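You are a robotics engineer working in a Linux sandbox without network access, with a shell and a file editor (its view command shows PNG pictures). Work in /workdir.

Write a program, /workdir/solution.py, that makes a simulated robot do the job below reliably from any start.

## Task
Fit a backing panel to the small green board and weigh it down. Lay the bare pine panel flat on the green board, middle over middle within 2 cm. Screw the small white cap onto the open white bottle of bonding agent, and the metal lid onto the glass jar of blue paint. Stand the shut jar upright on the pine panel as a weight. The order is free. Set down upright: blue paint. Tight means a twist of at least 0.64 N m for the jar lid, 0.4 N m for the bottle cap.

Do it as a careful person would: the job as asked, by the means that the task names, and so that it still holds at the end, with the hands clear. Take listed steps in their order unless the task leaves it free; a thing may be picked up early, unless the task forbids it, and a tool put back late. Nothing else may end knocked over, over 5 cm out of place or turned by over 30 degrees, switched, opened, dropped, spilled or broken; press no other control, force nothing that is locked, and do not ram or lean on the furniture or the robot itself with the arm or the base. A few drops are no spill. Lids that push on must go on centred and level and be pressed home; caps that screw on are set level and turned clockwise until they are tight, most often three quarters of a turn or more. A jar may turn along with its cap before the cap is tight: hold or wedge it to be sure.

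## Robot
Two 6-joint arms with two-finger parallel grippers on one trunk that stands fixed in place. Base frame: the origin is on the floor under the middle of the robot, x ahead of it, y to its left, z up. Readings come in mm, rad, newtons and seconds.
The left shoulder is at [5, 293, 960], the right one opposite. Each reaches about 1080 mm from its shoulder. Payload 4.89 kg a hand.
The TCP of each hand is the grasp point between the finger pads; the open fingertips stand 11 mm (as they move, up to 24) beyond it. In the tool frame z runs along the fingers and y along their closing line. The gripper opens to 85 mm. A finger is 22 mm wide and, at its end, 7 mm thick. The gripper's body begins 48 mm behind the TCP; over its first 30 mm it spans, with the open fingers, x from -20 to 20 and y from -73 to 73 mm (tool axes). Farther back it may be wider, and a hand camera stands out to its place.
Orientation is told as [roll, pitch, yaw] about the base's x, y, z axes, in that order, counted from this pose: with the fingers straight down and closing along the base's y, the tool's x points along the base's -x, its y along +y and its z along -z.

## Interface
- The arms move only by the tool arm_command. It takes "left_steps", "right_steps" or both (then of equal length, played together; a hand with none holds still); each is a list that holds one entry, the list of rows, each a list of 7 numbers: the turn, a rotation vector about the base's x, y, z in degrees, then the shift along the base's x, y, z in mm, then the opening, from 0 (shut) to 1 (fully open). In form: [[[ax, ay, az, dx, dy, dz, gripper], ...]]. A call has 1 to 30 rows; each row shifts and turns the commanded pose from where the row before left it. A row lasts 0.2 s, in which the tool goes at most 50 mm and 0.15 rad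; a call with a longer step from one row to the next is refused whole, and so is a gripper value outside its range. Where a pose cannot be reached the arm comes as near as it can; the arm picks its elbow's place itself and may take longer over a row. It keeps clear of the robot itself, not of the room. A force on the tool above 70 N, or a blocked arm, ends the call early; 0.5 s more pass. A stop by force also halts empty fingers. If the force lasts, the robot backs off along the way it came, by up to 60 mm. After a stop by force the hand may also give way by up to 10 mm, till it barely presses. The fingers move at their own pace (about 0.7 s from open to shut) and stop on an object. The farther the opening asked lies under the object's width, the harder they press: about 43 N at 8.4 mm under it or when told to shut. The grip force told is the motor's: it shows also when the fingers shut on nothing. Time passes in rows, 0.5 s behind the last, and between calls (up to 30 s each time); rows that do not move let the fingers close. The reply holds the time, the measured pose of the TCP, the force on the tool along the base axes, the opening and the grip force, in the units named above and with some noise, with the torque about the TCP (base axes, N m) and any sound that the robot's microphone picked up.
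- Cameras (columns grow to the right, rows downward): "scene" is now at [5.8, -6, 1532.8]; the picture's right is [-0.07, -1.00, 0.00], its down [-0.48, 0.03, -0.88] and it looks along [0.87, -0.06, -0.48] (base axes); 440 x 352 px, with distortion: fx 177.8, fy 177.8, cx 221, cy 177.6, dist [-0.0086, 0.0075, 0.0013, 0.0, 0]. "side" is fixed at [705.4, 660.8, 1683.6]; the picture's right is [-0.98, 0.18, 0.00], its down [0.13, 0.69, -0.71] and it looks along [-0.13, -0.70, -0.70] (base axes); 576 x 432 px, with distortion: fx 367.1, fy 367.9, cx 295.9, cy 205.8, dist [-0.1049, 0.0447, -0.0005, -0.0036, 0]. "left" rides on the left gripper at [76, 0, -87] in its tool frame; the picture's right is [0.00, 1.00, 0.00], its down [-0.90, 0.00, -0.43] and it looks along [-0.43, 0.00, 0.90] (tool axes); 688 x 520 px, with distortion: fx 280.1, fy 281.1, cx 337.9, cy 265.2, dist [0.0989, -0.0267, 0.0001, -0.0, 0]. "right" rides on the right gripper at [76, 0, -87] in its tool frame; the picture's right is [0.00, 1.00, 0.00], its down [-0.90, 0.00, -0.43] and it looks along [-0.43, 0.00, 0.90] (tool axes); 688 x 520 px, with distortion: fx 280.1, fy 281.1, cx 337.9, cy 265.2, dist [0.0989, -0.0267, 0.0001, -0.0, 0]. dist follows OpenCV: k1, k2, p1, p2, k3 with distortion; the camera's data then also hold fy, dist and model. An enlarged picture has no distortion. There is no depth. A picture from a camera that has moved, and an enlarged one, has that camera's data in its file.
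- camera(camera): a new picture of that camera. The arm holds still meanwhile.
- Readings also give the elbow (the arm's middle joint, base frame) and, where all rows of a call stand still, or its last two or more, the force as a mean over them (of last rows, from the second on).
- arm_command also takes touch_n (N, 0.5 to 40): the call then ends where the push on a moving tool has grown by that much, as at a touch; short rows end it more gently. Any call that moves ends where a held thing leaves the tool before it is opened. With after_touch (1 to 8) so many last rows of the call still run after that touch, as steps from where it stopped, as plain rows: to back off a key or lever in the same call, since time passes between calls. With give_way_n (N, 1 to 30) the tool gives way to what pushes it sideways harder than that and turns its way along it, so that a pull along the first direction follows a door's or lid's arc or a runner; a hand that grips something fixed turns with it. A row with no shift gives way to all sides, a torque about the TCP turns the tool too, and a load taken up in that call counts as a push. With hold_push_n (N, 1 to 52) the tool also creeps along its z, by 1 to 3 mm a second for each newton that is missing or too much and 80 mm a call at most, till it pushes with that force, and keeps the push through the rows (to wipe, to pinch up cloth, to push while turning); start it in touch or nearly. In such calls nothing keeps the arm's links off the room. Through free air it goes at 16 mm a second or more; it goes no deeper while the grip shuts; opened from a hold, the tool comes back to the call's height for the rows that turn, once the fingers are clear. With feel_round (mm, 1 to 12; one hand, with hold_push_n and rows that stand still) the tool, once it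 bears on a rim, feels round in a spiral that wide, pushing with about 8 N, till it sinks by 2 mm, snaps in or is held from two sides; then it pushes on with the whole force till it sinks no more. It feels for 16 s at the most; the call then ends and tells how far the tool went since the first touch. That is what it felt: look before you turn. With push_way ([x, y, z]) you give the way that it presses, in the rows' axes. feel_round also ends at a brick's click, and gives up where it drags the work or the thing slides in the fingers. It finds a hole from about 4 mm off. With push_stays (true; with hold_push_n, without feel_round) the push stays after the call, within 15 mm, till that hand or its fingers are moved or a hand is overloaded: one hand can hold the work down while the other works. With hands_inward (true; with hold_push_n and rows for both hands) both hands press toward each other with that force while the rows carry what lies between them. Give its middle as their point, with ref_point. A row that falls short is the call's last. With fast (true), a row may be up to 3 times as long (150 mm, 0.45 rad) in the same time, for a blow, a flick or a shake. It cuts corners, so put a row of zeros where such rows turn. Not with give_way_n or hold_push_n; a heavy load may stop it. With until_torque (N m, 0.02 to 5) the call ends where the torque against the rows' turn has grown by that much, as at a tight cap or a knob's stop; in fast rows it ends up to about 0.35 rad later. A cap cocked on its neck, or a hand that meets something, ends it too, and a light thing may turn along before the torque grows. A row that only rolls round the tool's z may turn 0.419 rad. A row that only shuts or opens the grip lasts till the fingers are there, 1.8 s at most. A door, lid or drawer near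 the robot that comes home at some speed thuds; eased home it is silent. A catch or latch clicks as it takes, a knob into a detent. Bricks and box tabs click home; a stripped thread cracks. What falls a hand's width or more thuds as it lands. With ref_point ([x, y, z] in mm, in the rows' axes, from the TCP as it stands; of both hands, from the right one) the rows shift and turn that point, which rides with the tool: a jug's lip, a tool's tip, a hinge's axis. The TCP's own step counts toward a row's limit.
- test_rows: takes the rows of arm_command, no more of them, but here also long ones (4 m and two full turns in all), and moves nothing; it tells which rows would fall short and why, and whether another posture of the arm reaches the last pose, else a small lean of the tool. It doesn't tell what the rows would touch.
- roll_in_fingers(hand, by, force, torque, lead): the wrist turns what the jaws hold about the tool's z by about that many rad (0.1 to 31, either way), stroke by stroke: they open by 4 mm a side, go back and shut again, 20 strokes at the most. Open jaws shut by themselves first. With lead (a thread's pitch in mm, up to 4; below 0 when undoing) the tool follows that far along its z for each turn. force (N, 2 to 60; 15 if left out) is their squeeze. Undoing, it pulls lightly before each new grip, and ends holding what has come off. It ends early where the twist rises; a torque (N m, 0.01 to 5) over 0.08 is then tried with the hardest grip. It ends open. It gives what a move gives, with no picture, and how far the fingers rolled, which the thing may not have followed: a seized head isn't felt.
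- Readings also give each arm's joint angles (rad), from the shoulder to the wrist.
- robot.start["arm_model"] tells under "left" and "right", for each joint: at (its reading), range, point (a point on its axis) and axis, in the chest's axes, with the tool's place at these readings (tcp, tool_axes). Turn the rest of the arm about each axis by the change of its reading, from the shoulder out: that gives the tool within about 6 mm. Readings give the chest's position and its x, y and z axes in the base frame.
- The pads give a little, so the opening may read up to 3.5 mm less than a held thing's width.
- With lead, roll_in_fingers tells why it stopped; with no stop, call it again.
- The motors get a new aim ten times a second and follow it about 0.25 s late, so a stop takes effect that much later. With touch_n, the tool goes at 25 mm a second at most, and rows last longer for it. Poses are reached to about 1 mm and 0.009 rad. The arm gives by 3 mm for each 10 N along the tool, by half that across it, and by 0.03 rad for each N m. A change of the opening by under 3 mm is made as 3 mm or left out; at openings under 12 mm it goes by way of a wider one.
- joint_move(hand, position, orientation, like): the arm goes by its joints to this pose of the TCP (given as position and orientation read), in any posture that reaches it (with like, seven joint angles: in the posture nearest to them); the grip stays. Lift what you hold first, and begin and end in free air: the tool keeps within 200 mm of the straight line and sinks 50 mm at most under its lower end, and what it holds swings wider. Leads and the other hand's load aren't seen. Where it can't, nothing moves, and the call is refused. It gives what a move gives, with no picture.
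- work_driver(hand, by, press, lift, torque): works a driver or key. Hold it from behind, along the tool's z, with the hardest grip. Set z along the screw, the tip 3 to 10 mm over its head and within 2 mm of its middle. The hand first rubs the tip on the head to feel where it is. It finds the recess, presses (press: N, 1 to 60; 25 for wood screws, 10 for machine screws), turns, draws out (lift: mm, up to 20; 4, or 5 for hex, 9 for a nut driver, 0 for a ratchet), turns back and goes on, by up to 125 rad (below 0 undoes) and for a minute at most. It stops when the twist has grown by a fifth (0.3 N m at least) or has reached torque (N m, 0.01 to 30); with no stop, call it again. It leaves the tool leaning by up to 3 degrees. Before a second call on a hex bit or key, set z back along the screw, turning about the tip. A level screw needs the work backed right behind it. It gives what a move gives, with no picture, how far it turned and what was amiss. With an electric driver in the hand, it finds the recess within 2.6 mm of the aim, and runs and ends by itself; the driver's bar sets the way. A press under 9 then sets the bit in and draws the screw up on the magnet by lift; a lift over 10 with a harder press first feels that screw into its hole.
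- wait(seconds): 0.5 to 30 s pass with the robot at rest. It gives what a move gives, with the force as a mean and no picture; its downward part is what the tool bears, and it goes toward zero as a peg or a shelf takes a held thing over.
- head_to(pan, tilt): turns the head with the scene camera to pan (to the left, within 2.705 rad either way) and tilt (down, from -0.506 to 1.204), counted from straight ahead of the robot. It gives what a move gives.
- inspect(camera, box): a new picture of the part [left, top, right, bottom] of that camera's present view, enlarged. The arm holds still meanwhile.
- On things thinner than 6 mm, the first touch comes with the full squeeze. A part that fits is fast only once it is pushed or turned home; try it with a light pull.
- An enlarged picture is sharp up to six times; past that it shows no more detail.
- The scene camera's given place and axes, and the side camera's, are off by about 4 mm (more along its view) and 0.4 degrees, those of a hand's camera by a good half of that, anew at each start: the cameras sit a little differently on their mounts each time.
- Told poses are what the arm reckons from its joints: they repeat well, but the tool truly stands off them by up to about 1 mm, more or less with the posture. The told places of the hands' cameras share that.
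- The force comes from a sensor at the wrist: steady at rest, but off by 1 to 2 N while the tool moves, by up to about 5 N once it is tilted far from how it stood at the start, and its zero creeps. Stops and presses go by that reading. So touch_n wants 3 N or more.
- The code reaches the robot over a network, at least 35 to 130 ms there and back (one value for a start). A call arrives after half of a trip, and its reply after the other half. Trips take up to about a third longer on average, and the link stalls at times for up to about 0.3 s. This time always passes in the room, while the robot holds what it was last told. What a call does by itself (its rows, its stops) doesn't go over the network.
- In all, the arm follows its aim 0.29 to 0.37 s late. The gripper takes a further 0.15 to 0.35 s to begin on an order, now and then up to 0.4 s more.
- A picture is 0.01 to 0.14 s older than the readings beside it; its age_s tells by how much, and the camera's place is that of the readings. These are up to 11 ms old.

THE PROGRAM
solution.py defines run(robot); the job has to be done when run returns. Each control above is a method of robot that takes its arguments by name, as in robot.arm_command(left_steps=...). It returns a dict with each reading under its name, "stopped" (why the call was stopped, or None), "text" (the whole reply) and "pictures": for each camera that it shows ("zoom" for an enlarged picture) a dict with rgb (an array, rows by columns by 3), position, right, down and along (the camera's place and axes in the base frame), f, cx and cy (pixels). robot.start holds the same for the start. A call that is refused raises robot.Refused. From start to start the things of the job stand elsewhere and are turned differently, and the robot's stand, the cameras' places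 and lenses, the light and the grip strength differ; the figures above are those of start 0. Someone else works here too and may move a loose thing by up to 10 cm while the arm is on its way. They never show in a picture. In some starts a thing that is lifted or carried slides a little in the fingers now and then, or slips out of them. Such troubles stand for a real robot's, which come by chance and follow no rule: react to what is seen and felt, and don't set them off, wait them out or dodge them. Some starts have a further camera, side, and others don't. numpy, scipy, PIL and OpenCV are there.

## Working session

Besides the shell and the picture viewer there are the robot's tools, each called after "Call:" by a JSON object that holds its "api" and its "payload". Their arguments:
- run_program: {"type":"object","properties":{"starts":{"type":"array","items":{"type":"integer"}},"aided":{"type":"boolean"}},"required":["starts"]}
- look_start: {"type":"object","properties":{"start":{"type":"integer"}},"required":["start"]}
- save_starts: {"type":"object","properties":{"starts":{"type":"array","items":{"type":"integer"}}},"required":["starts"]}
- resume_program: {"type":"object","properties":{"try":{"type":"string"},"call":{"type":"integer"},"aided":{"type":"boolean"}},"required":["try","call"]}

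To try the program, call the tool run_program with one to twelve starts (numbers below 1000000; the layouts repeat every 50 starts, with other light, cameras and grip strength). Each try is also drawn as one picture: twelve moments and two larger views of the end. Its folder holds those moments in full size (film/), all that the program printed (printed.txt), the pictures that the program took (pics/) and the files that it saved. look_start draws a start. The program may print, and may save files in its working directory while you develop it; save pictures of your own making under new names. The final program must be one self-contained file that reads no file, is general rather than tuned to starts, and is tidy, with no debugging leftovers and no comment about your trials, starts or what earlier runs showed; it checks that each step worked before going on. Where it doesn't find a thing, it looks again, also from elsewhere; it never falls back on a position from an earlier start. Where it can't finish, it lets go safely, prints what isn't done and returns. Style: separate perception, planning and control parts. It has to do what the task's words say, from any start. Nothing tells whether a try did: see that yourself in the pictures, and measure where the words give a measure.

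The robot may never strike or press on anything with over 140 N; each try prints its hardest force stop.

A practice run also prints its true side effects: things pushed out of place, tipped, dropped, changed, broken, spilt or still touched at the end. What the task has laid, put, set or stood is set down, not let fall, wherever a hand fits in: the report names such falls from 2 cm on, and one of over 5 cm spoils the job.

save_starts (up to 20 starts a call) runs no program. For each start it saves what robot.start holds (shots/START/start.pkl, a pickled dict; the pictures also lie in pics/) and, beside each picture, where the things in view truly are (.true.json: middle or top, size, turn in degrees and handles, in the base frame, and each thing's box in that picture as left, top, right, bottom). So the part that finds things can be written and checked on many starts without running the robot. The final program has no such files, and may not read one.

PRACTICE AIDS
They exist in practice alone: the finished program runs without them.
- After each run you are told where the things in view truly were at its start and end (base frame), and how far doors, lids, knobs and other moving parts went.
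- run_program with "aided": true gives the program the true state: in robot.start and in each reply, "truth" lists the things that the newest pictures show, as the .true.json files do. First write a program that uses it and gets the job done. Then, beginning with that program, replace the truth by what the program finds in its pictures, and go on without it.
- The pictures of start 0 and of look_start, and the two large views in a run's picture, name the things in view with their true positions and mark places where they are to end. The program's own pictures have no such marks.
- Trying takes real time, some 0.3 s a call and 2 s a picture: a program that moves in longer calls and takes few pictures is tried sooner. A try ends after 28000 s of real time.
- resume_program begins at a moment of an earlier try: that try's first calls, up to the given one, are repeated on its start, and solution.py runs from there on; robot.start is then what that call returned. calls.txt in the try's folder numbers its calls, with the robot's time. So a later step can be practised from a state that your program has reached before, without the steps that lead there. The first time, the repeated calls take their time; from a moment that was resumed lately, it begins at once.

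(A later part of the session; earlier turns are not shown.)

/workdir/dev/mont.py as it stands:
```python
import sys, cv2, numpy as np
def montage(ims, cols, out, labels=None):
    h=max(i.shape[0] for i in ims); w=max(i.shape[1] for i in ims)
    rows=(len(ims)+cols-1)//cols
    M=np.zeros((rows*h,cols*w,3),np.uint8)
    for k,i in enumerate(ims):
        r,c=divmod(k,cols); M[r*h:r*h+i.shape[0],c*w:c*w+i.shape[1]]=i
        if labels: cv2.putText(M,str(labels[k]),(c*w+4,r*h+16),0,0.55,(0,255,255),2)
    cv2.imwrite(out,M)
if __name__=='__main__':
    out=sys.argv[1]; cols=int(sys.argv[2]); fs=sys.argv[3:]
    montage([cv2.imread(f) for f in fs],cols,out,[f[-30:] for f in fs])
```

View /workdir/view/side_a.png

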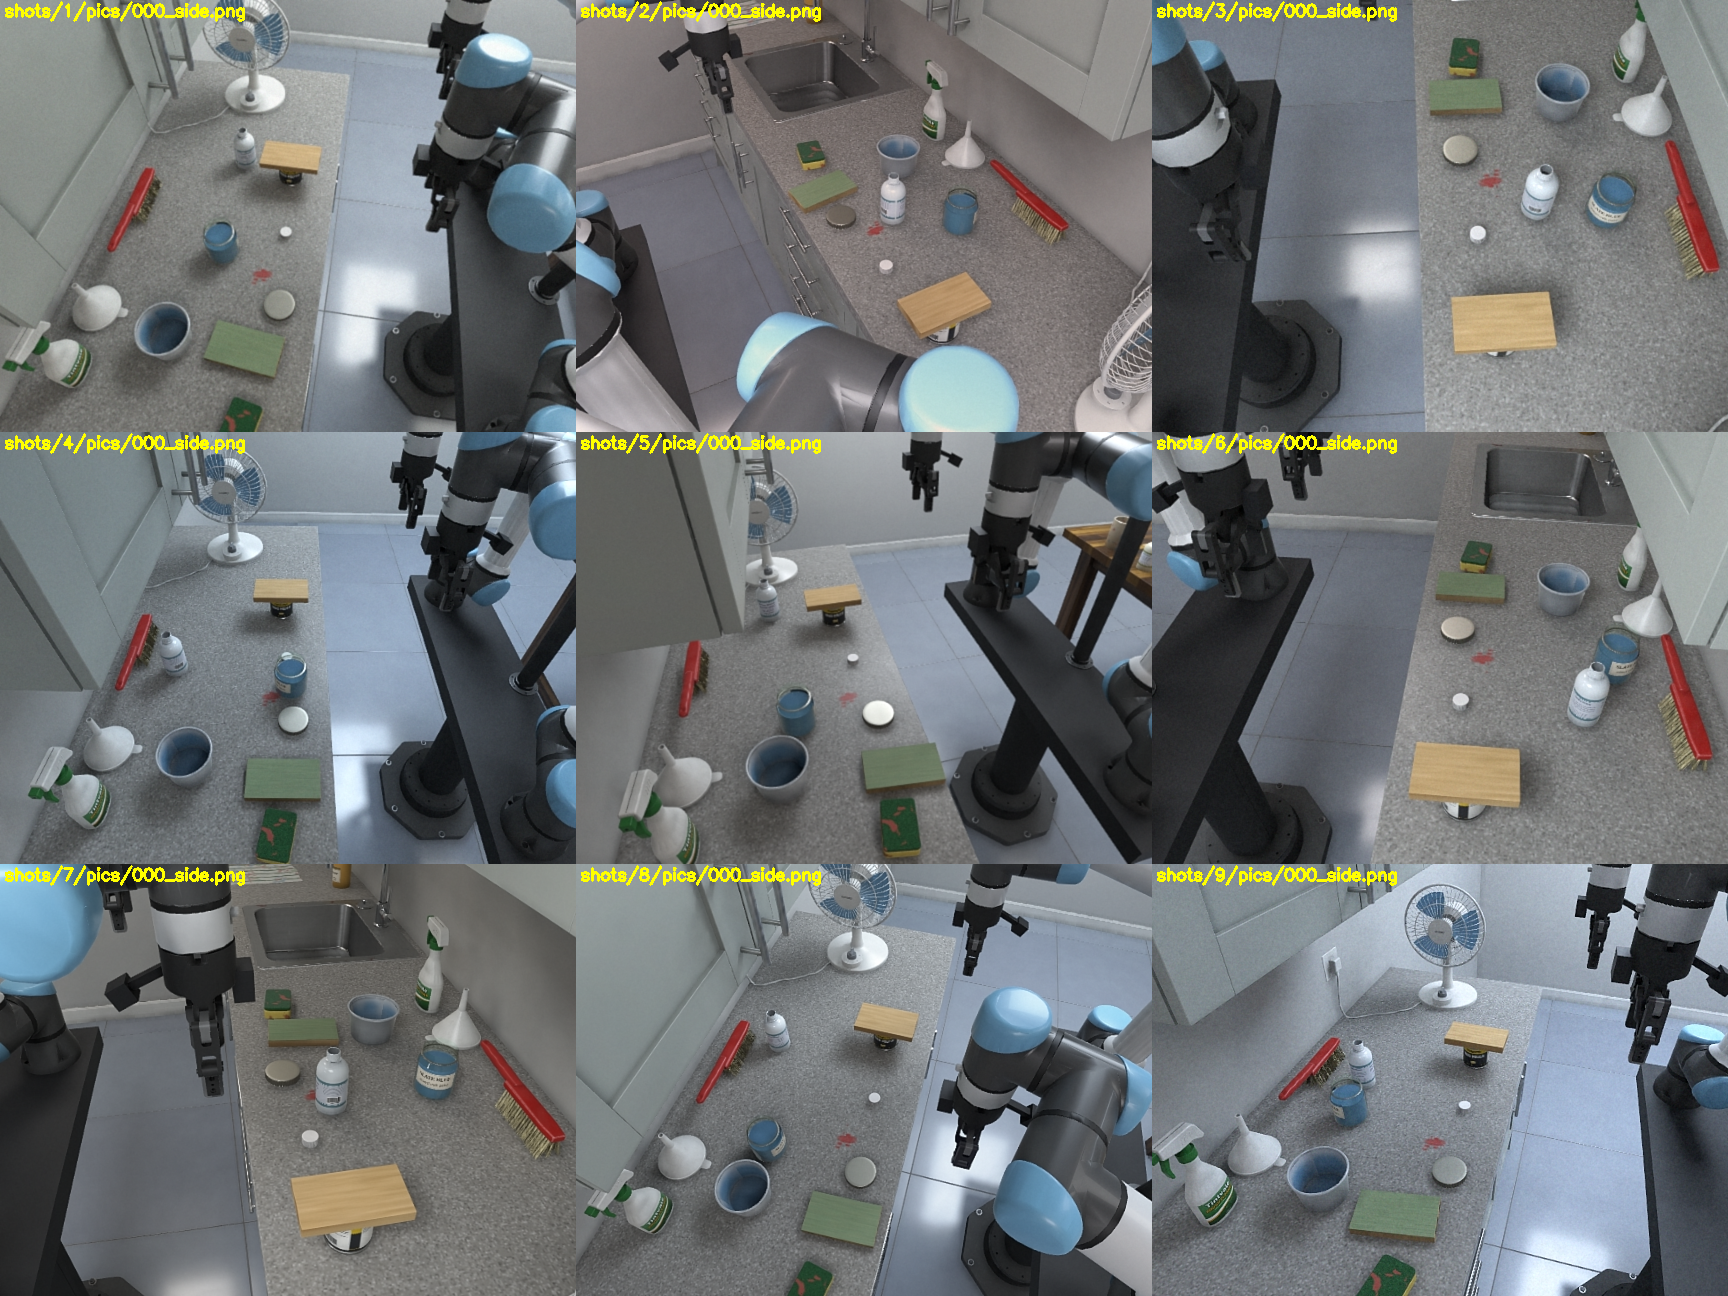

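View /workdir/view/side_b.png

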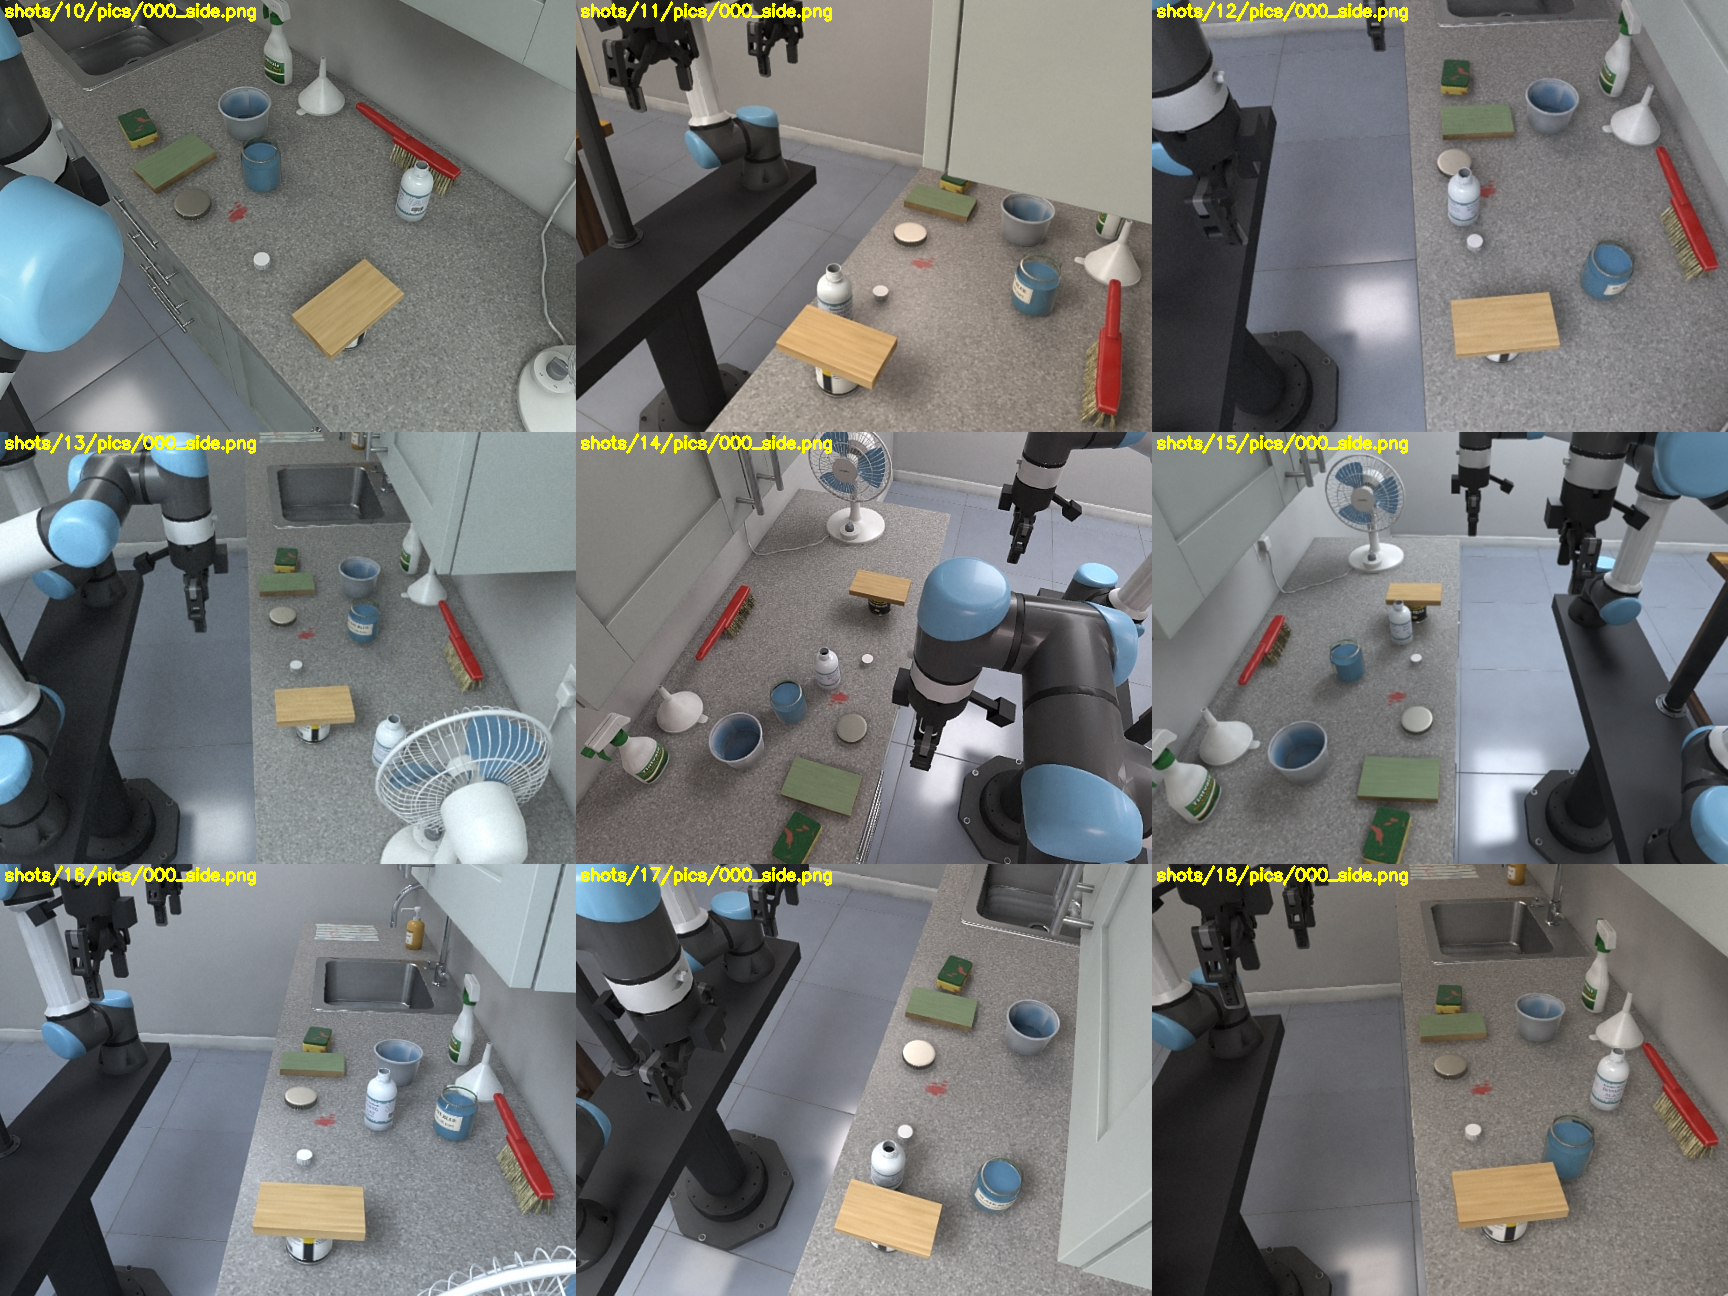

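```bash
cd /workdir; cat > dev/lib.py <<'E'
import math, pickle, time
import numpy as np, cv2
from scipy.spatial.transform import Rotation as Rot
R0=np.diag([-1.,1.,-1.])
Z=np.array([0,0,1.])
def unit(v): v=np.asarray(v,float); return v/np.linalg.norm(v)
def rotv(v): return Rot.from_rotvec(v).as_matrix()
def rpy2R(o): return Rot.from_euler('xyz',o).as_matrix()@R0
def R2rpy(R): return Rot.from_matrix(R@R0).as_euler('xyz')
def toolR(yaw=0,lean=0,roll=0):
    """deg. lean: fingers tipped forward from straight down, along heading yaw; camera under/behind for roll 0"""
    r=np.radians
    return rotv(Z*r(yaw))@rotv([0,-r(lean),0])@R0@rotv(Z*r(roll))
A2,A3,D4,D5,D6=425.,392.,134.,100.,242.
MIR=np.diag([1.,-1.,1.])
def fk(hand,q,base=(60,420,960)):
    q1,q2,q3,q4,q5,q6=q
    r=np.array([math.cos(q1),math.sin(q1),0]); a=np.array([-r[1],r[0],0])
    P=np.array([base[0],-base[1],base[2]],float)
    E=P+A2*(math.sin(q2)*r+math.cos(q2)*Z)
    W1=E+A3*(math.sin(q2+q3)*r+math.cos(q2+q3)*Z)
    ph=q2+q3-q4
    u=math.cos(ph)*r-math.sin(ph)*Z; d=-math.sin(ph)*r-math.cos(ph)*Z
    W2=W1+D4*a; W=W2+D5*u
    z=math.sin(q5)*d+math.cos(q5)*a
    x0=-u; y0=np.cross(z,x0)
    x=math.cos(q6)*x0+math.sin(q6)*y0
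    T=W+D6*z
    pts=np.array([P,E,W1,W2,W,T])
    if hand=='left': pts=pts@MIR; x=MIR@x; z=MIR@z
    return pts,np.column_stack([x,np.cross(z,x),z])
def wrap(a): return (a+math.pi)%(2*math.pi)-math.pi
def ik(hand,p,R,flip=1,base=(60,420,960)):
    p=np.array(p,float); x=R[:,0]; z=R[:,2]
    if hand=='left': p=MIR@p; x=MIR@x; z=MIR@z
    P=np.array([base[0],-base[1],base[2]],float)
    W=p-D6*z-P; h=math.hypot(W[0],W[1])
    if h<=D4: return None
    q1=math.atan2(W[1],W[0])-math.asin(D4/h)
    r=np.array([math.cos(q1),math.sin(q1),0]); a=np.array([-r[1],r[0],0])
    q5=flip*math.acos(np.clip(z@a,-1,1))
    ph=math.atan2(-flip*(z@r),-flip*z[2])
    u=math.cos(ph)*r-math.sin(ph)*Z
    W1=W-D5*u; s,t=W1@r,W1[2]
    c=(s*s+t*t-A2*A2-A3*A3)/(2*A2*A3)
    if abs(c)>1: return None
    q3=math.acos(c); q2=math.atan2(s,t)-math.atan2(A3*math.sin(q3),A2+A3*c)
    q4=(q2+q3-ph+1.152)%(2*math.pi)-1.152
    q6=math.atan2(x@np.cross(z,-u),x@-u)
    return np.array([q1,q2,q3,q4,q5,q6])
def q6of(j): return np.array([j[0],j[1],j[3],j[4],j[5],j[6]])
def q7of(q): return [float(v) for v in (q[0],q[1],0,q[2],q[3],q[4],q[5])]
class Bot:
    def __init__(s,robot):
        s.r=robot; s.last=robot.start; s.grip={h:min(1,robot.start[h+'_opening']/85) for h in('left','right')}; s.n=0
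        s.truth={}; s.note(robot.start)
    def note(s,rep):
        if 'left_position' in rep: s.last=rep
        for t in rep.get('truth') or []:
            s.truth[t['name']]=t
        return rep
    def call(s,name,**k):
        return s.note(getattr(s.r,name)(**k))
    def pose(s,h): return np.array(s.last[h+'_position'],float),rpy2R(s.last[h+'_orientation'])
    def show(s,h,tag=''):
        L=s.last; print(tag,h,'t',L['clock'],L[h+'_position'],L[h+'_orientation'],'F',L[h+'_force'],'M',L[h+'_moment'],'op',L[h+'_opening'],'gf',L[h+'_grip_force'],'q',L[h+'_joint angles'],'stop',L['stopped'])
    def extra(s):
        print('   text:',[l for l in s.last['text'].split('\n') if not l.startswith(('left_','right_','chest','head pan','clock'))])
    def rows(s,h,rows,**k):
        rep=None
        for i in range(0,len(rows),30):
            rep=s.call('arm_command',**{h+'_steps':[[[float(v) for v in r] for r in rows[i:i+30]]]},**k)
            if rep['stopped']: break
        return rep
    def move(s,h,p=None,R=None,g=None,step=35,ang=0.12,hold=1,**k):
        p0,Rc=s.pose(h)
        if g is not None: s.grip[h]=g
        d=np.zeros(3) if p is None else np.array(p,float)-p0
        w=np.zeros(3) if R is None else Rot.from_matrix(R@Rc.T).as_rotvec()
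        n=max(1,math.ceil(np.linalg.norm(d)/step),math.ceil(np.linalg.norm(w)/ang))
        rows=[[*np.degrees(w/n),*(d/n),s.grip[h]]]*n+[[0]*6+[s.grip[h]]]*hold
        return s.rows(h,rows,**k)
    def jaw(s,h,mm):
        s.grip[h]=mm/85; return s.rows(h,[[0]*6+[s.grip[h]]])
    def jmove(s,h,p,R,flip=1):
        q=ik(h,p,R,flip)
        return s.call('joint_move',hand=h,position=[float(v) for v in p],orientation=[float(v) for v in R2rpy(R)],like=q7of(q))
    def pic(s,cam):
        return s.call('camera',camera=cam)['pictures'][cam]
    def zoom(s,cam,box):
        return s.call('inspect',camera=cam,box=[int(v) for v in box])['pictures']['zoom']
    def zoom_at(s,cam,P,half=40):
        c=s.camdata(cam); u=project(c,[P])[0]
        H,W=c['rgb'].shape[:2]
        return s.zoom(cam,[max(0,u[0]-half),max(0,u[1]-half*.75),min(W,u[0]+half),min(H,u[1]+half*.75)])
    def camdata(s,cam):
        c=dict(s.r.start['pictures'][cam])
        if cam in('left','right'):
            p,R=s.pose(cam); c['position']=p+R@[76,0,-87]; c['right']=R@[0,1,0]; c['down']=R@[-.903,0,-.43]; c['along']=R@[-.43,0,.903]
        return c
def project(c,P):
    d=np.asarray(P,float)-c['position']; z=d@c['along']; x=d@c['right']/z; y=d@c['down']/z
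    k=c.get('dist',None)
    if k is not None:
        r2=x*x+y*y; g=1+k[0]*r2+k[1]*r2*r2+k[4]*r2**3
        x,y=x*g+2*k[2]*x*y+k[3]*(r2+2*x*x),y*g+k[2]*(r2+2*y*y)+2*k[3]*x*y
    return np.stack([c['cx']+c['f']*x,c['cy']+c.get('fy',c['f'])*y],-1)
def ray(c,uv):
    uv=np.asarray(uv,float).reshape(-1,1,2)
    K=np.array([[c['f'],0,c['cx']],[0,c.get('fy',c['f']),c['cy']],[0,0,1]])
    xy=cv2.undistortPoints(uv,K,np.array(c.get('dist',np.zeros(5)),float)).reshape(-1,2)
    return np.array(c['along'])+xy[:,:1]*np.array(c['right'])+xy[:,1:]*np.array(c['down'])
def onplane(c,uv,z):
    d=ray(c,uv); return np.array(c['position'])+d*((z-c['position'][2])/d[:,2:])
E
cat > dev/t_kin.py <<'E'
import sys; sys.path.insert(0,'dev')
from lib import *
for s in range(0,20,3):
    st=pickle.load(open(f'shots/{s}/start.pkl','rb'))
    for h in('left','right'):
        q=q6of(st[h+'_joint angles']); pts,R=fk(h,q)
        Rt=rpy2R(st[h+'_orientation'])
        print(s,h,np.round(pts[-1]-st[h+'_position'],1),np.round(Rot.from_matrix(R@Rt.T).as_rotvec(),3),np.round(ik(h,st[h+'_position'],Rt)-q,3))
# compare with the product-of-exponentials model at random postures
m=st['arm_model']
rng=np.random.default_rng(0)
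for h in('left','right'):
    M=m[h]
    for k in range(3):
        q=np.array([.3,.3,1.2,1.,1.2,.2])+rng.uniform(-.8,.8,6); j=q7of(q)
        p=np.array(M['tcp']); R=np.array(M['tool_axes']).T
        for i in reversed(range(7)):
            Ri=rotv(np.array(M['axis'][i])*(j[i]-M['at'][i])); p=M['point'][i]+Ri@(p-M['point'][i]); R=Ri@R
        pts,R2=fk(h,q); print(h,np.round(p+[0,0,960]-pts[-1],1),np.round(Rot.from_matrix(R@R2.T).as_rotvec(),3))
E
python3 dev/t_kin.py
```

```text
0 left [ 0.   0.5 -0.3] [ 0. -0.  0.] [ 0.001  0.001 -0.002 -0.001 -0.     0.001]
0 right [-0.3  0.1  0.2] [0.001 0.    0.   ] [-0.     0.001  0.     0.     0.001 -0.   ]
3 left [ 0.  -0.1  0.1] [ 0.     0.001 -0.002] [-0.    -0.001  0.001  0.001 -0.     0.002]
3 right [-0.4 -0.3  0.5] [-0.    -0.001  0.   ] [-0.     0.001  0.     0.    -0.001 -0.   ]
6 left [0.1 0.1 0.3] [ 0.001 -0.001  0.   ] [-0.    -0.     0.001  0.    -0.001 -0.   ]
6 right [0.1 0.  0.2] [ 0. -0.  0.] [ 0.    -0.     0.001  0.     0.     0.   ]
9 left [-0.   0.5  0.2] [-0.    -0.001  0.   ] [ 0.001  0.001 -0.001 -0.    -0.     0.001]
9 right [-0.1  0.3  0.4] [-0.    -0.001 -0.   ] [-0.001 -0.     0.001 -0.    -0.    -0.001]
12 left [-0.2  0.1  0.5] [-0.    -0.001  0.002] [ 0.     0.001  0.     0.    -0.    -0.002]
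12 right [-0.4  0.2  0.1] [-0.     0.001 -0.002] [-0.001 -0.001  0.001  0.002  0.    -0.003]
15 left [0.5 0.2 0. ] [-0.    -0.001  0.002] [ 0.001  0.    -0.    -0.001 -0.    -0.001]
15 right [ 0.2 -0.3 -0.1] [-0.     0.002  0.   ] [ 0.001 -0.001  0.001  0.002 -0.     0.001]
18 left [ 0.1 -0.   0. ] [ 0.001 -0.001 -0.   ] [-0.001 -0.    -0.    -0.001 -0.001 -0.001]
18 right [ 0.6 -0.3 -0.5] [-0.     0.001 -0.002] [ 0.001 -0.    -0.001 -0.001 -0.    -0.001]
left [ 0.1 -0.  -0.1] [ 0.  0. -0.]
left [-0.   0.1 -0.1] [ 0.  0. -0.]
left [-0.  0. -0.] [0. 0. 0.]
right [ 0.  -0.1 -0. ] [ 0.  0. -0.]
right [ 0.1 -0.   0. ] [-0.  0. -0.]
right [ 0. -0.  0.] [-0.  0. -0.]
```

```bash
cd /workdir; cat > dev/mk.sh <<'E'
#!/bin/bash
# usage: dev/mk.sh exp.py  -> solution.py = lib + experiment
cat /workdir/dev/lib.py "$@" > /workdir/solution.py
E
chmod +x dev/mk.sh
cat > dev/e1.py <<'E'
def run(robot):
    import os
    print(os.getcwd(), [a for a in dir(robot) if not a.startswith('_')])
    b=Bot(robot)
    print({k:v for k,v in b.truth.items()})
    r=b.move('left',[480,200,1260],toolR(0,25)); b.show('left'); b.extra(); print(r.keys(), list(r.get('pictures',{})))
    b.move('right',[480,-200,1260],toolR(0,25)); b.show('right')
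    p=b.pic('left'); print({k:v for k,v in p.items() if k!='rgb'}); b.extra(); b.show('left')
    b.pic('right')
    print(list(b.truth))
    jar=np.array(b.truth['blue paint jar']['centre']); bot=np.array(b.truth['spare bonding agent bottle']['centre'])
    z=b.zoom_at('left',jar,55); print({k:(v if k!='rgb' else v.shape) for k,v in z.items()}); b.extra(); b.show('left')
    b.zoom_at('right',bot,60)
    b.move('left',[450,330,1200],toolR(0,0)); 
    b.move('right',[520,-50,1020],toolR(0,70)); b.show('right')
    b.pic('right'); b.zoom_at('right',bot,120); b.zoom_at('right',jar,70)
    b.zoom_at('side',b.pose('right')[0]+[-80,0,30],80)
    b.move('right',[450,-250,1200],toolR(0,0))
    b.move('left',[620,130,1020],toolR(0,60)); b.show('left')
    b.pic('left'); b.zoom_at('left',jar,120)
    b.move('left',[560,150,1100],toolR(0,0))
    b.move('left',[600,150,1000],toolR(0,0)); b.pic('left')
    b.zoom_at('left',[630,150,920],90)
    b.move('left',[600,150,1100],toolR(90,0)); b.show('left')
    b.zoom_at('side',b.pose('left')[0]+[0,0,80],80)
    b.zoom_at('scene',b.pose('left')[0]+[0,0,80],45)
    b.move('left',[450,330,1200],toolR(0,0))
    b.move('right',[610,-50,1000],toolR(0,0)); b.pic('right')
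    b.zoom_at('right',[650,-50,920],57)
    b.zoom_at('scene',b.pose('right')[0]+[0,0,80],45)
    b.jaw('right',19); b.show('right'); b.pic('right')
    b.zoom_at('scene',b.pose('right')[0]+[0,0,80],45)
    b.move('right',[450,-250,1200],toolR(0,0))
    print(b.truth)
E
dev/mk.sh dev/e1.py
```

```text
(no output)
```

Call:
{"api": "run_program", "payload": {"starts": [0], "aided": true}}

```text
start 0: the program ran to its end; ended at 35 s after 32 calls; force stops 0; side effects: none; picture: runs/002_start0/film.png
truly, at the start (base frame, mm): pine sample board middle [670.0, -250.0, 994.0], turned 180.0 degrees; green sample board middle [666.0, 279.0, 919.0], turned -21.0 degrees; spare bonding agent bottle middle [761.0, -49.0, 976.0], turned -41.0 degrees; blue paint jar middle [862.0, 124.0, 961.0], turned 179.0 degrees
truly, at the end (base frame, mm): pine sample board middle [670.0, -250.0, 994.0], turned 180.0 degrees; green sample board middle [666.0, 279.0, 919.0], turned -21.0 degrees; spare bonding agent bottle middle [761.0, -49.0, 976.0], turned -41.0 degrees; blue paint jar middle [862.0, 124.0, 961.0], turned 179.0 degrees; wax polish tin middle [670.0, -250.0, 945.0], turned 180.0 degrees; sponge middle [658.0, 420.0, 926.0]; jar lid middle [630.0, 150.0, 917.0], turned 180.0 degrees; bottle cap middle [650.0, -50.0, 918.0], turned 180.0 degrees
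truly, parts that move: top right counter drawer slides from 0 (shut) to 475 (open) mm: 0 at the start, 0 to 0 on the way, 0 at the end; second right counter drawer slides from 0 (shut) to 475 (open) mm: 0 at the start, 0 to 0 on the way, 0 at the end
909, 0.204] stop None
 left t 23.3 [599.8, 150.3, 1100.3] [-0.005, 0.002, 1.569] F [-0.5, 0.2, -0.2] M [-0.03, -0.07, -0.02] op 85.2 gf 0.1 q [0.239, 0.229, 0.0, 1.424, 1.658, 1.571, 1.808] stop None
 right t 32.0 [610.3, -49.7, 999.8] [-0.002, -0.002, -0.002] F [0.0, -0.4, 0.2] M [0.07, -0.01, 0.0] op 18.8 gf 0.0 q [0.389, 0.419, 0.0, 1.428, 1.847, 1.573, 0.391] stop None
{'pine sample board': {'name': 'pine sample board', 'centre': [670.0, -250.0, 994.0], 'size': [160.0, 89.0, 19.0], 'yaw': 180.0, 'tilt': 0, 'foot_top_z': [985.0, 1004.0]}, 'green sample board': {'name': 'green sample board', 'centre': [666.0, 279.0, 919.0], 'size': [160.0, 89.0, 19.0], 'yaw': -21.0, 'tilt': 0, 'foot_top_z': [910.0, 929.0]}, 'spare bonding agent bottle': {'name': 'spare bonding agent bottle', 'centre': [761.0, -49.0, 976.0], 'size': [59.0, 59.0, 133.0], 'yaw': -41.0, 'tilt': 0, 'foot_top_z': [910.0, 1043.0]}, 'blue paint jar': {'name': 'blue paint jar', 'centre': [862.0, 124.0, 961.0], 'size': [82.0, 82.0, 103.0], 'yaw': 179.0, 'tilt': 0, 'foot_top_z': [910.0, 1013.0]}, 'jar lid': {'name': 'jar lid', 'centre': [630.0, 150.0, 917.0], 'size': [74.0, 73.0, 15.0], 'yaw': 180.0, 'tilt': 0, 'foot_top_z': [910.0, 925.0]}, 'sponge': {'name': 'sponge', 'centre': [658.0, 420.0, 926.0], 'corners': [[680.0, 370.0, 913.0], [695.0, 459.0, 913.0], [636.0, 469.0, 927.0], [621.0, 381.0, 939.0]], 'top_z': 942.0}, 'wax polish tin': {'name': 'wax polish tin', 'centre': [670.0, -250.0, 945.0], 'size': [72.0, 72.0, 71.0], 'yaw': 180.0, 'tilt': 0, 'foot_top_z':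 [910.0, 981.0]}, 'bottle cap': {'name': 'bottle cap', 'centre': [650.0, -50.0, 918.0], 'size': [30.0, 30.0, 16.0], 'yaw': 180.0, 'tilt': 0, 'foot_top_z': [910.0, 926.0]}, 'wax polish tin lid': {'name': 'wax polish tin lid', 'centre': [670.0, -250.0, 983.0], 'size': [71.0, 71.0, 4.0], 'yaw': 180.0, 'tilt': 0, 'foot_top_z': [982.0, 985.0]}, 'grey mixing cup': {'name': 'grey mixing cup', 'centre': [858.0, 270.0, 948.0], 'size': [114.0, 111.0, 75.0], 'yaw': 180.0, 'tilt': 0, 'foot_top_z': [910.0, 985.0]}, 'top right counter drawer': {'name': 'top right counter drawer', 'centre': [786.0, 290.0, 779.0], 'handles': [[540.0, 290.0, 796.0]], 'moves': 'slides', 'axis': [-1.0, 0.0, 0.0], 'now': 0.0, 'shut_open': [0.0, 475.0]}, 'second right counter drawer': {'name': 'second right counter drawer', 'centre': [786.0, 290.0, 635.0], 'handles': [[540.0, 290.0, 652.0]], 'moves': 'slides', 'axis': [-1.0, 0.0, 0.0], 'now': 0.0, 'shut_open': [0.0, 475.0]}}
```

```bash
cd /workdir; ls runs/002_start0 runs/002_start0/pics | head -70; cut -c1-420 runs/002_start0/printed.txt | head -24; head -20 runs/002_start0/calls.txt
```

```text
runs/002_start0:
calls.txt
film
film.png
pics
printed.txt
solution.py

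runs/002_start0/pics:
000_left.json
000_left.png
000_right.json
000_right.png
000_scene.json
000_scene.png
000_side.json
000_side.png
003_left.json
003_left.png
004_right.json
004_right.png
005_zoom.json
005_zoom.png
006_zoom.json
006_zoom.png
010_right.json
010_right.png
011_zoom.json
011_zoom.png
012_zoom.json
012_zoom.png
013_zoom.json
013_zoom.png
017_left.json
017_left.png
018_zoom.json
018_zoom.png
022_left.json
022_left.png
023_zoom.json
023_zoom.png
026_zoom.json
026_zoom.png
027_zoom.json
027_zoom.png
031_right.json
031_right.png
032_zoom.json
032_zoom.png
033_zoom.json
033_zoom.png
035_right.json
035_right.png
036_zoom.json
036_zoom.png
/workdir/runs/002_start0 ['Refused', 'start']
{'pine sample board': {'name': 'pine sample board', 'centre': [670.0, -250.0, 994.0], 'size': [160.0, 89.0, 19.0], 'yaw': 180.0, 'tilt': 0, 'foot_top_z': [985.0, 1004.0]}, 'green sample board': {'name': 'green sample board', 'centre': [666.0, 279.0, 919.0], 'size': [160.0, 89.0, 19.0], 'yaw': -21.0, 'tilt': 0, 'foot_top_z': [910.0, 929.0]}, 'spare bonding agent bottle': {'name': 'spare bonding agent bottle', 'centre'
 left t 1.9 [479.6, 200.7, 1259.6] [-0.002, -0.436, 0.0] F [-1.0, -2.2, -0.9] M [0.3, -0.16, 0.16] op 85.2 gf 0.1 q [0.248, -0.276, 0.0, 1.67, 1.82, 1.672, 0.225] stop None
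   text: ["left joints allow a turn about the tool's z of: [3.142, -2.793]"]
dict_keys(['stopped', 'text', 'clock', 'left_position', 'left_orientation', 'left_force', 'left_moment', 'left_opening', 'left_grip_force', 'left_joint angles', 'left_elbow', 'right_position', 'right_orientation', 'right_force', 'right_moment', 'right_opening', 'right_grip_force', 'right_joint angles', 'right_elbow', "left joints allow a turn about the tool's z of", 'chest position', 'chest axes', 'head pan, tilt', '
 right t 3.6 [479.6, -200.1, 1260.3] [-0.003, -0.434, 0.004] F [0.4, 0.3, -1.4] M [-0.08, -0.02, -0.04] op 85.2 gf 0.1 q [0.253, -0.272, 0.0, 1.665, 1.813, 1.679, 0.227] stop None
{'position': array([ 374.1,  201. , 1306.8]), 'right': array([ 0.0026,  1.    , -0.0032]), 'down': array([0.6358, 0.0008, 0.7719]), 'along': array([ 0.7719, -0.004 , -0.6358]), 'f': 280.1, 'cx': 337.9, 'cy': 265.2, 'fy': 281.1, 'dist': array([ 0.0989, -0.0267,  0.0001, -0.    ,  0.    ]), 'model': 'radial', 'age_s': 0.117}
   text: ["right joints allow a turn about the tool's z of: [2.793, -3.142]"]
 left t 3.6 [479.6, 200.6, 1259.5] [-0.002, -0.438, -0.002] F [-1.3, -2.2, -0.9] M [0.29, -0.21, 0.19] op 85.2 gf 0.1 q [0.248, -0.276, 0.0, 1.67, 1.82, 1.672, 0.225] stop None
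['pine sample board', 'green sample board', 'spare bonding agent bottle', 'blue paint jar', 'jar lid', 'sponge', 'wax polish tin', 'bottle cap']
{'position': array([ 374.1,  201. , 1306.8]), 'right': array([ 0.0026,  1.    , -0.0031]), 'down': array([6.358e-01, 7.000e-04, 7.719e-01]), 'along': array([ 0.7719, -0.004 , -0.6358]), 'f': 1754.8, 'cx': 566.0, 'cy': 132.3, 'age_s': 0.124, 'rgb': (516, 688, 3)}
   text: ["right joints allow a turn about the tool's z of: [2.793, -3.142]"]
 left t 3.6 [479.6, 200.6, 1259.5] [-0.002, -0.438, -0.002] F [-1.3, -2.2, -0.9] M [0.29, -0.21, 0.19] op 85.2 gf 0.1 q [0.248, -0.276, 0.0, 1.67, 1.82, 1.672, 0.225] stop None
 right t 8.6 [520.6, -49.8, 1019.5] [0.009, -1.223, -0.01] F [1.2, -1.4, -3.1] M [-0.04, -0.37, 0.08] op 85.2 gf 0.1 q [0.698, 0.419, 0.0, 2.183, 3.733, 2.222, 0.283] stop None
 left t 14.9 [619.9, 129.4, 1019.5] [0.004, -1.043, -0.003] F [-1.6, -4.7, -1.4] M [0.38, -0.26, 0.68] op 85.2 gf 0.1 q [0.393, 0.328, 0.0, 2.138, 3.475, 1.909, 0.204] stop None
 left t 23.3 [599.8, 150.3, 1100.3] [-0.005, 0.002, 1.569] F [-0.5, 0.2, -0.2] M [-0.03, -0.07, -0.02] op 85.2 gf 0.1 q [0.239, 0.229, 0.0, 1.424, 1.658, 1.571, 1.808] stop None
 right t 32.0 [610.3, -49.7, 999.8] [-0.002, -0.002, -0.002] F [0.0, -0.4, 0.2] M [0.07, -0.01, 0.0] op 18.8 gf 0.0 q [0.389, 0.419, 0.0, 1.428, 1.847, 1.573, 0.391] stop None
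{'pine sample board': {'name': 'pine sample board', 'centre': [670.0, -250.0, 994.0], 'size': [160.0, 89.0, 19.0], 'yaw': 180.0, 'tilt': 0, 'foot_top_z': [985.0, 1004.0]}, 'green sample board': {'name': 'green sample board', 'centre': [666.0, 279.0, 919.0], 'size': [160.0, 89.0, 19.0], 'yaw': -21.0, 'tilt': 0, 'foot_top_z': [910.0, 929.0]}, 'spare bonding agent bottle': {'name': 'spare bonding agent bottle', 'centre'
1 1.9 s arm_command
2 3.6 s arm_command
3 3.7 s camera
4 3.8 s camera
5 3.9 s inspect
6 3.9 s inspect
7 5.8 s arm_command
8 8.6 s arm_command
9 8.6 s camera
10 8.7 s inspect
11 8.8 s inspect
12 8.8 s inspect
13 12.0 s arm_command
14 14.9 s arm_command
15 14.9 s camera
16 15.0 s inspect
17 17.7 s arm_command
18 19.4 s arm_command
19 19.5 s camera
20 19.6 s inspect
```

```bash
cd /workdir; P=runs/002_start0/pics; python3 dev/mont.py view/a.png 2 $P/003_left.png $P/004_right.png $P/005_zoom.png $P/006_zoom.png $P/010_right.png $P/011_zoom.png; python3 dev/mont.py view/b.png 2 $P/018_zoom.png $P/013_zoom.png $P/023_zoom.png $P/032_zoom.png $P/033_zoom.png $P/036_zoom.png
```

```text
(no output)
```

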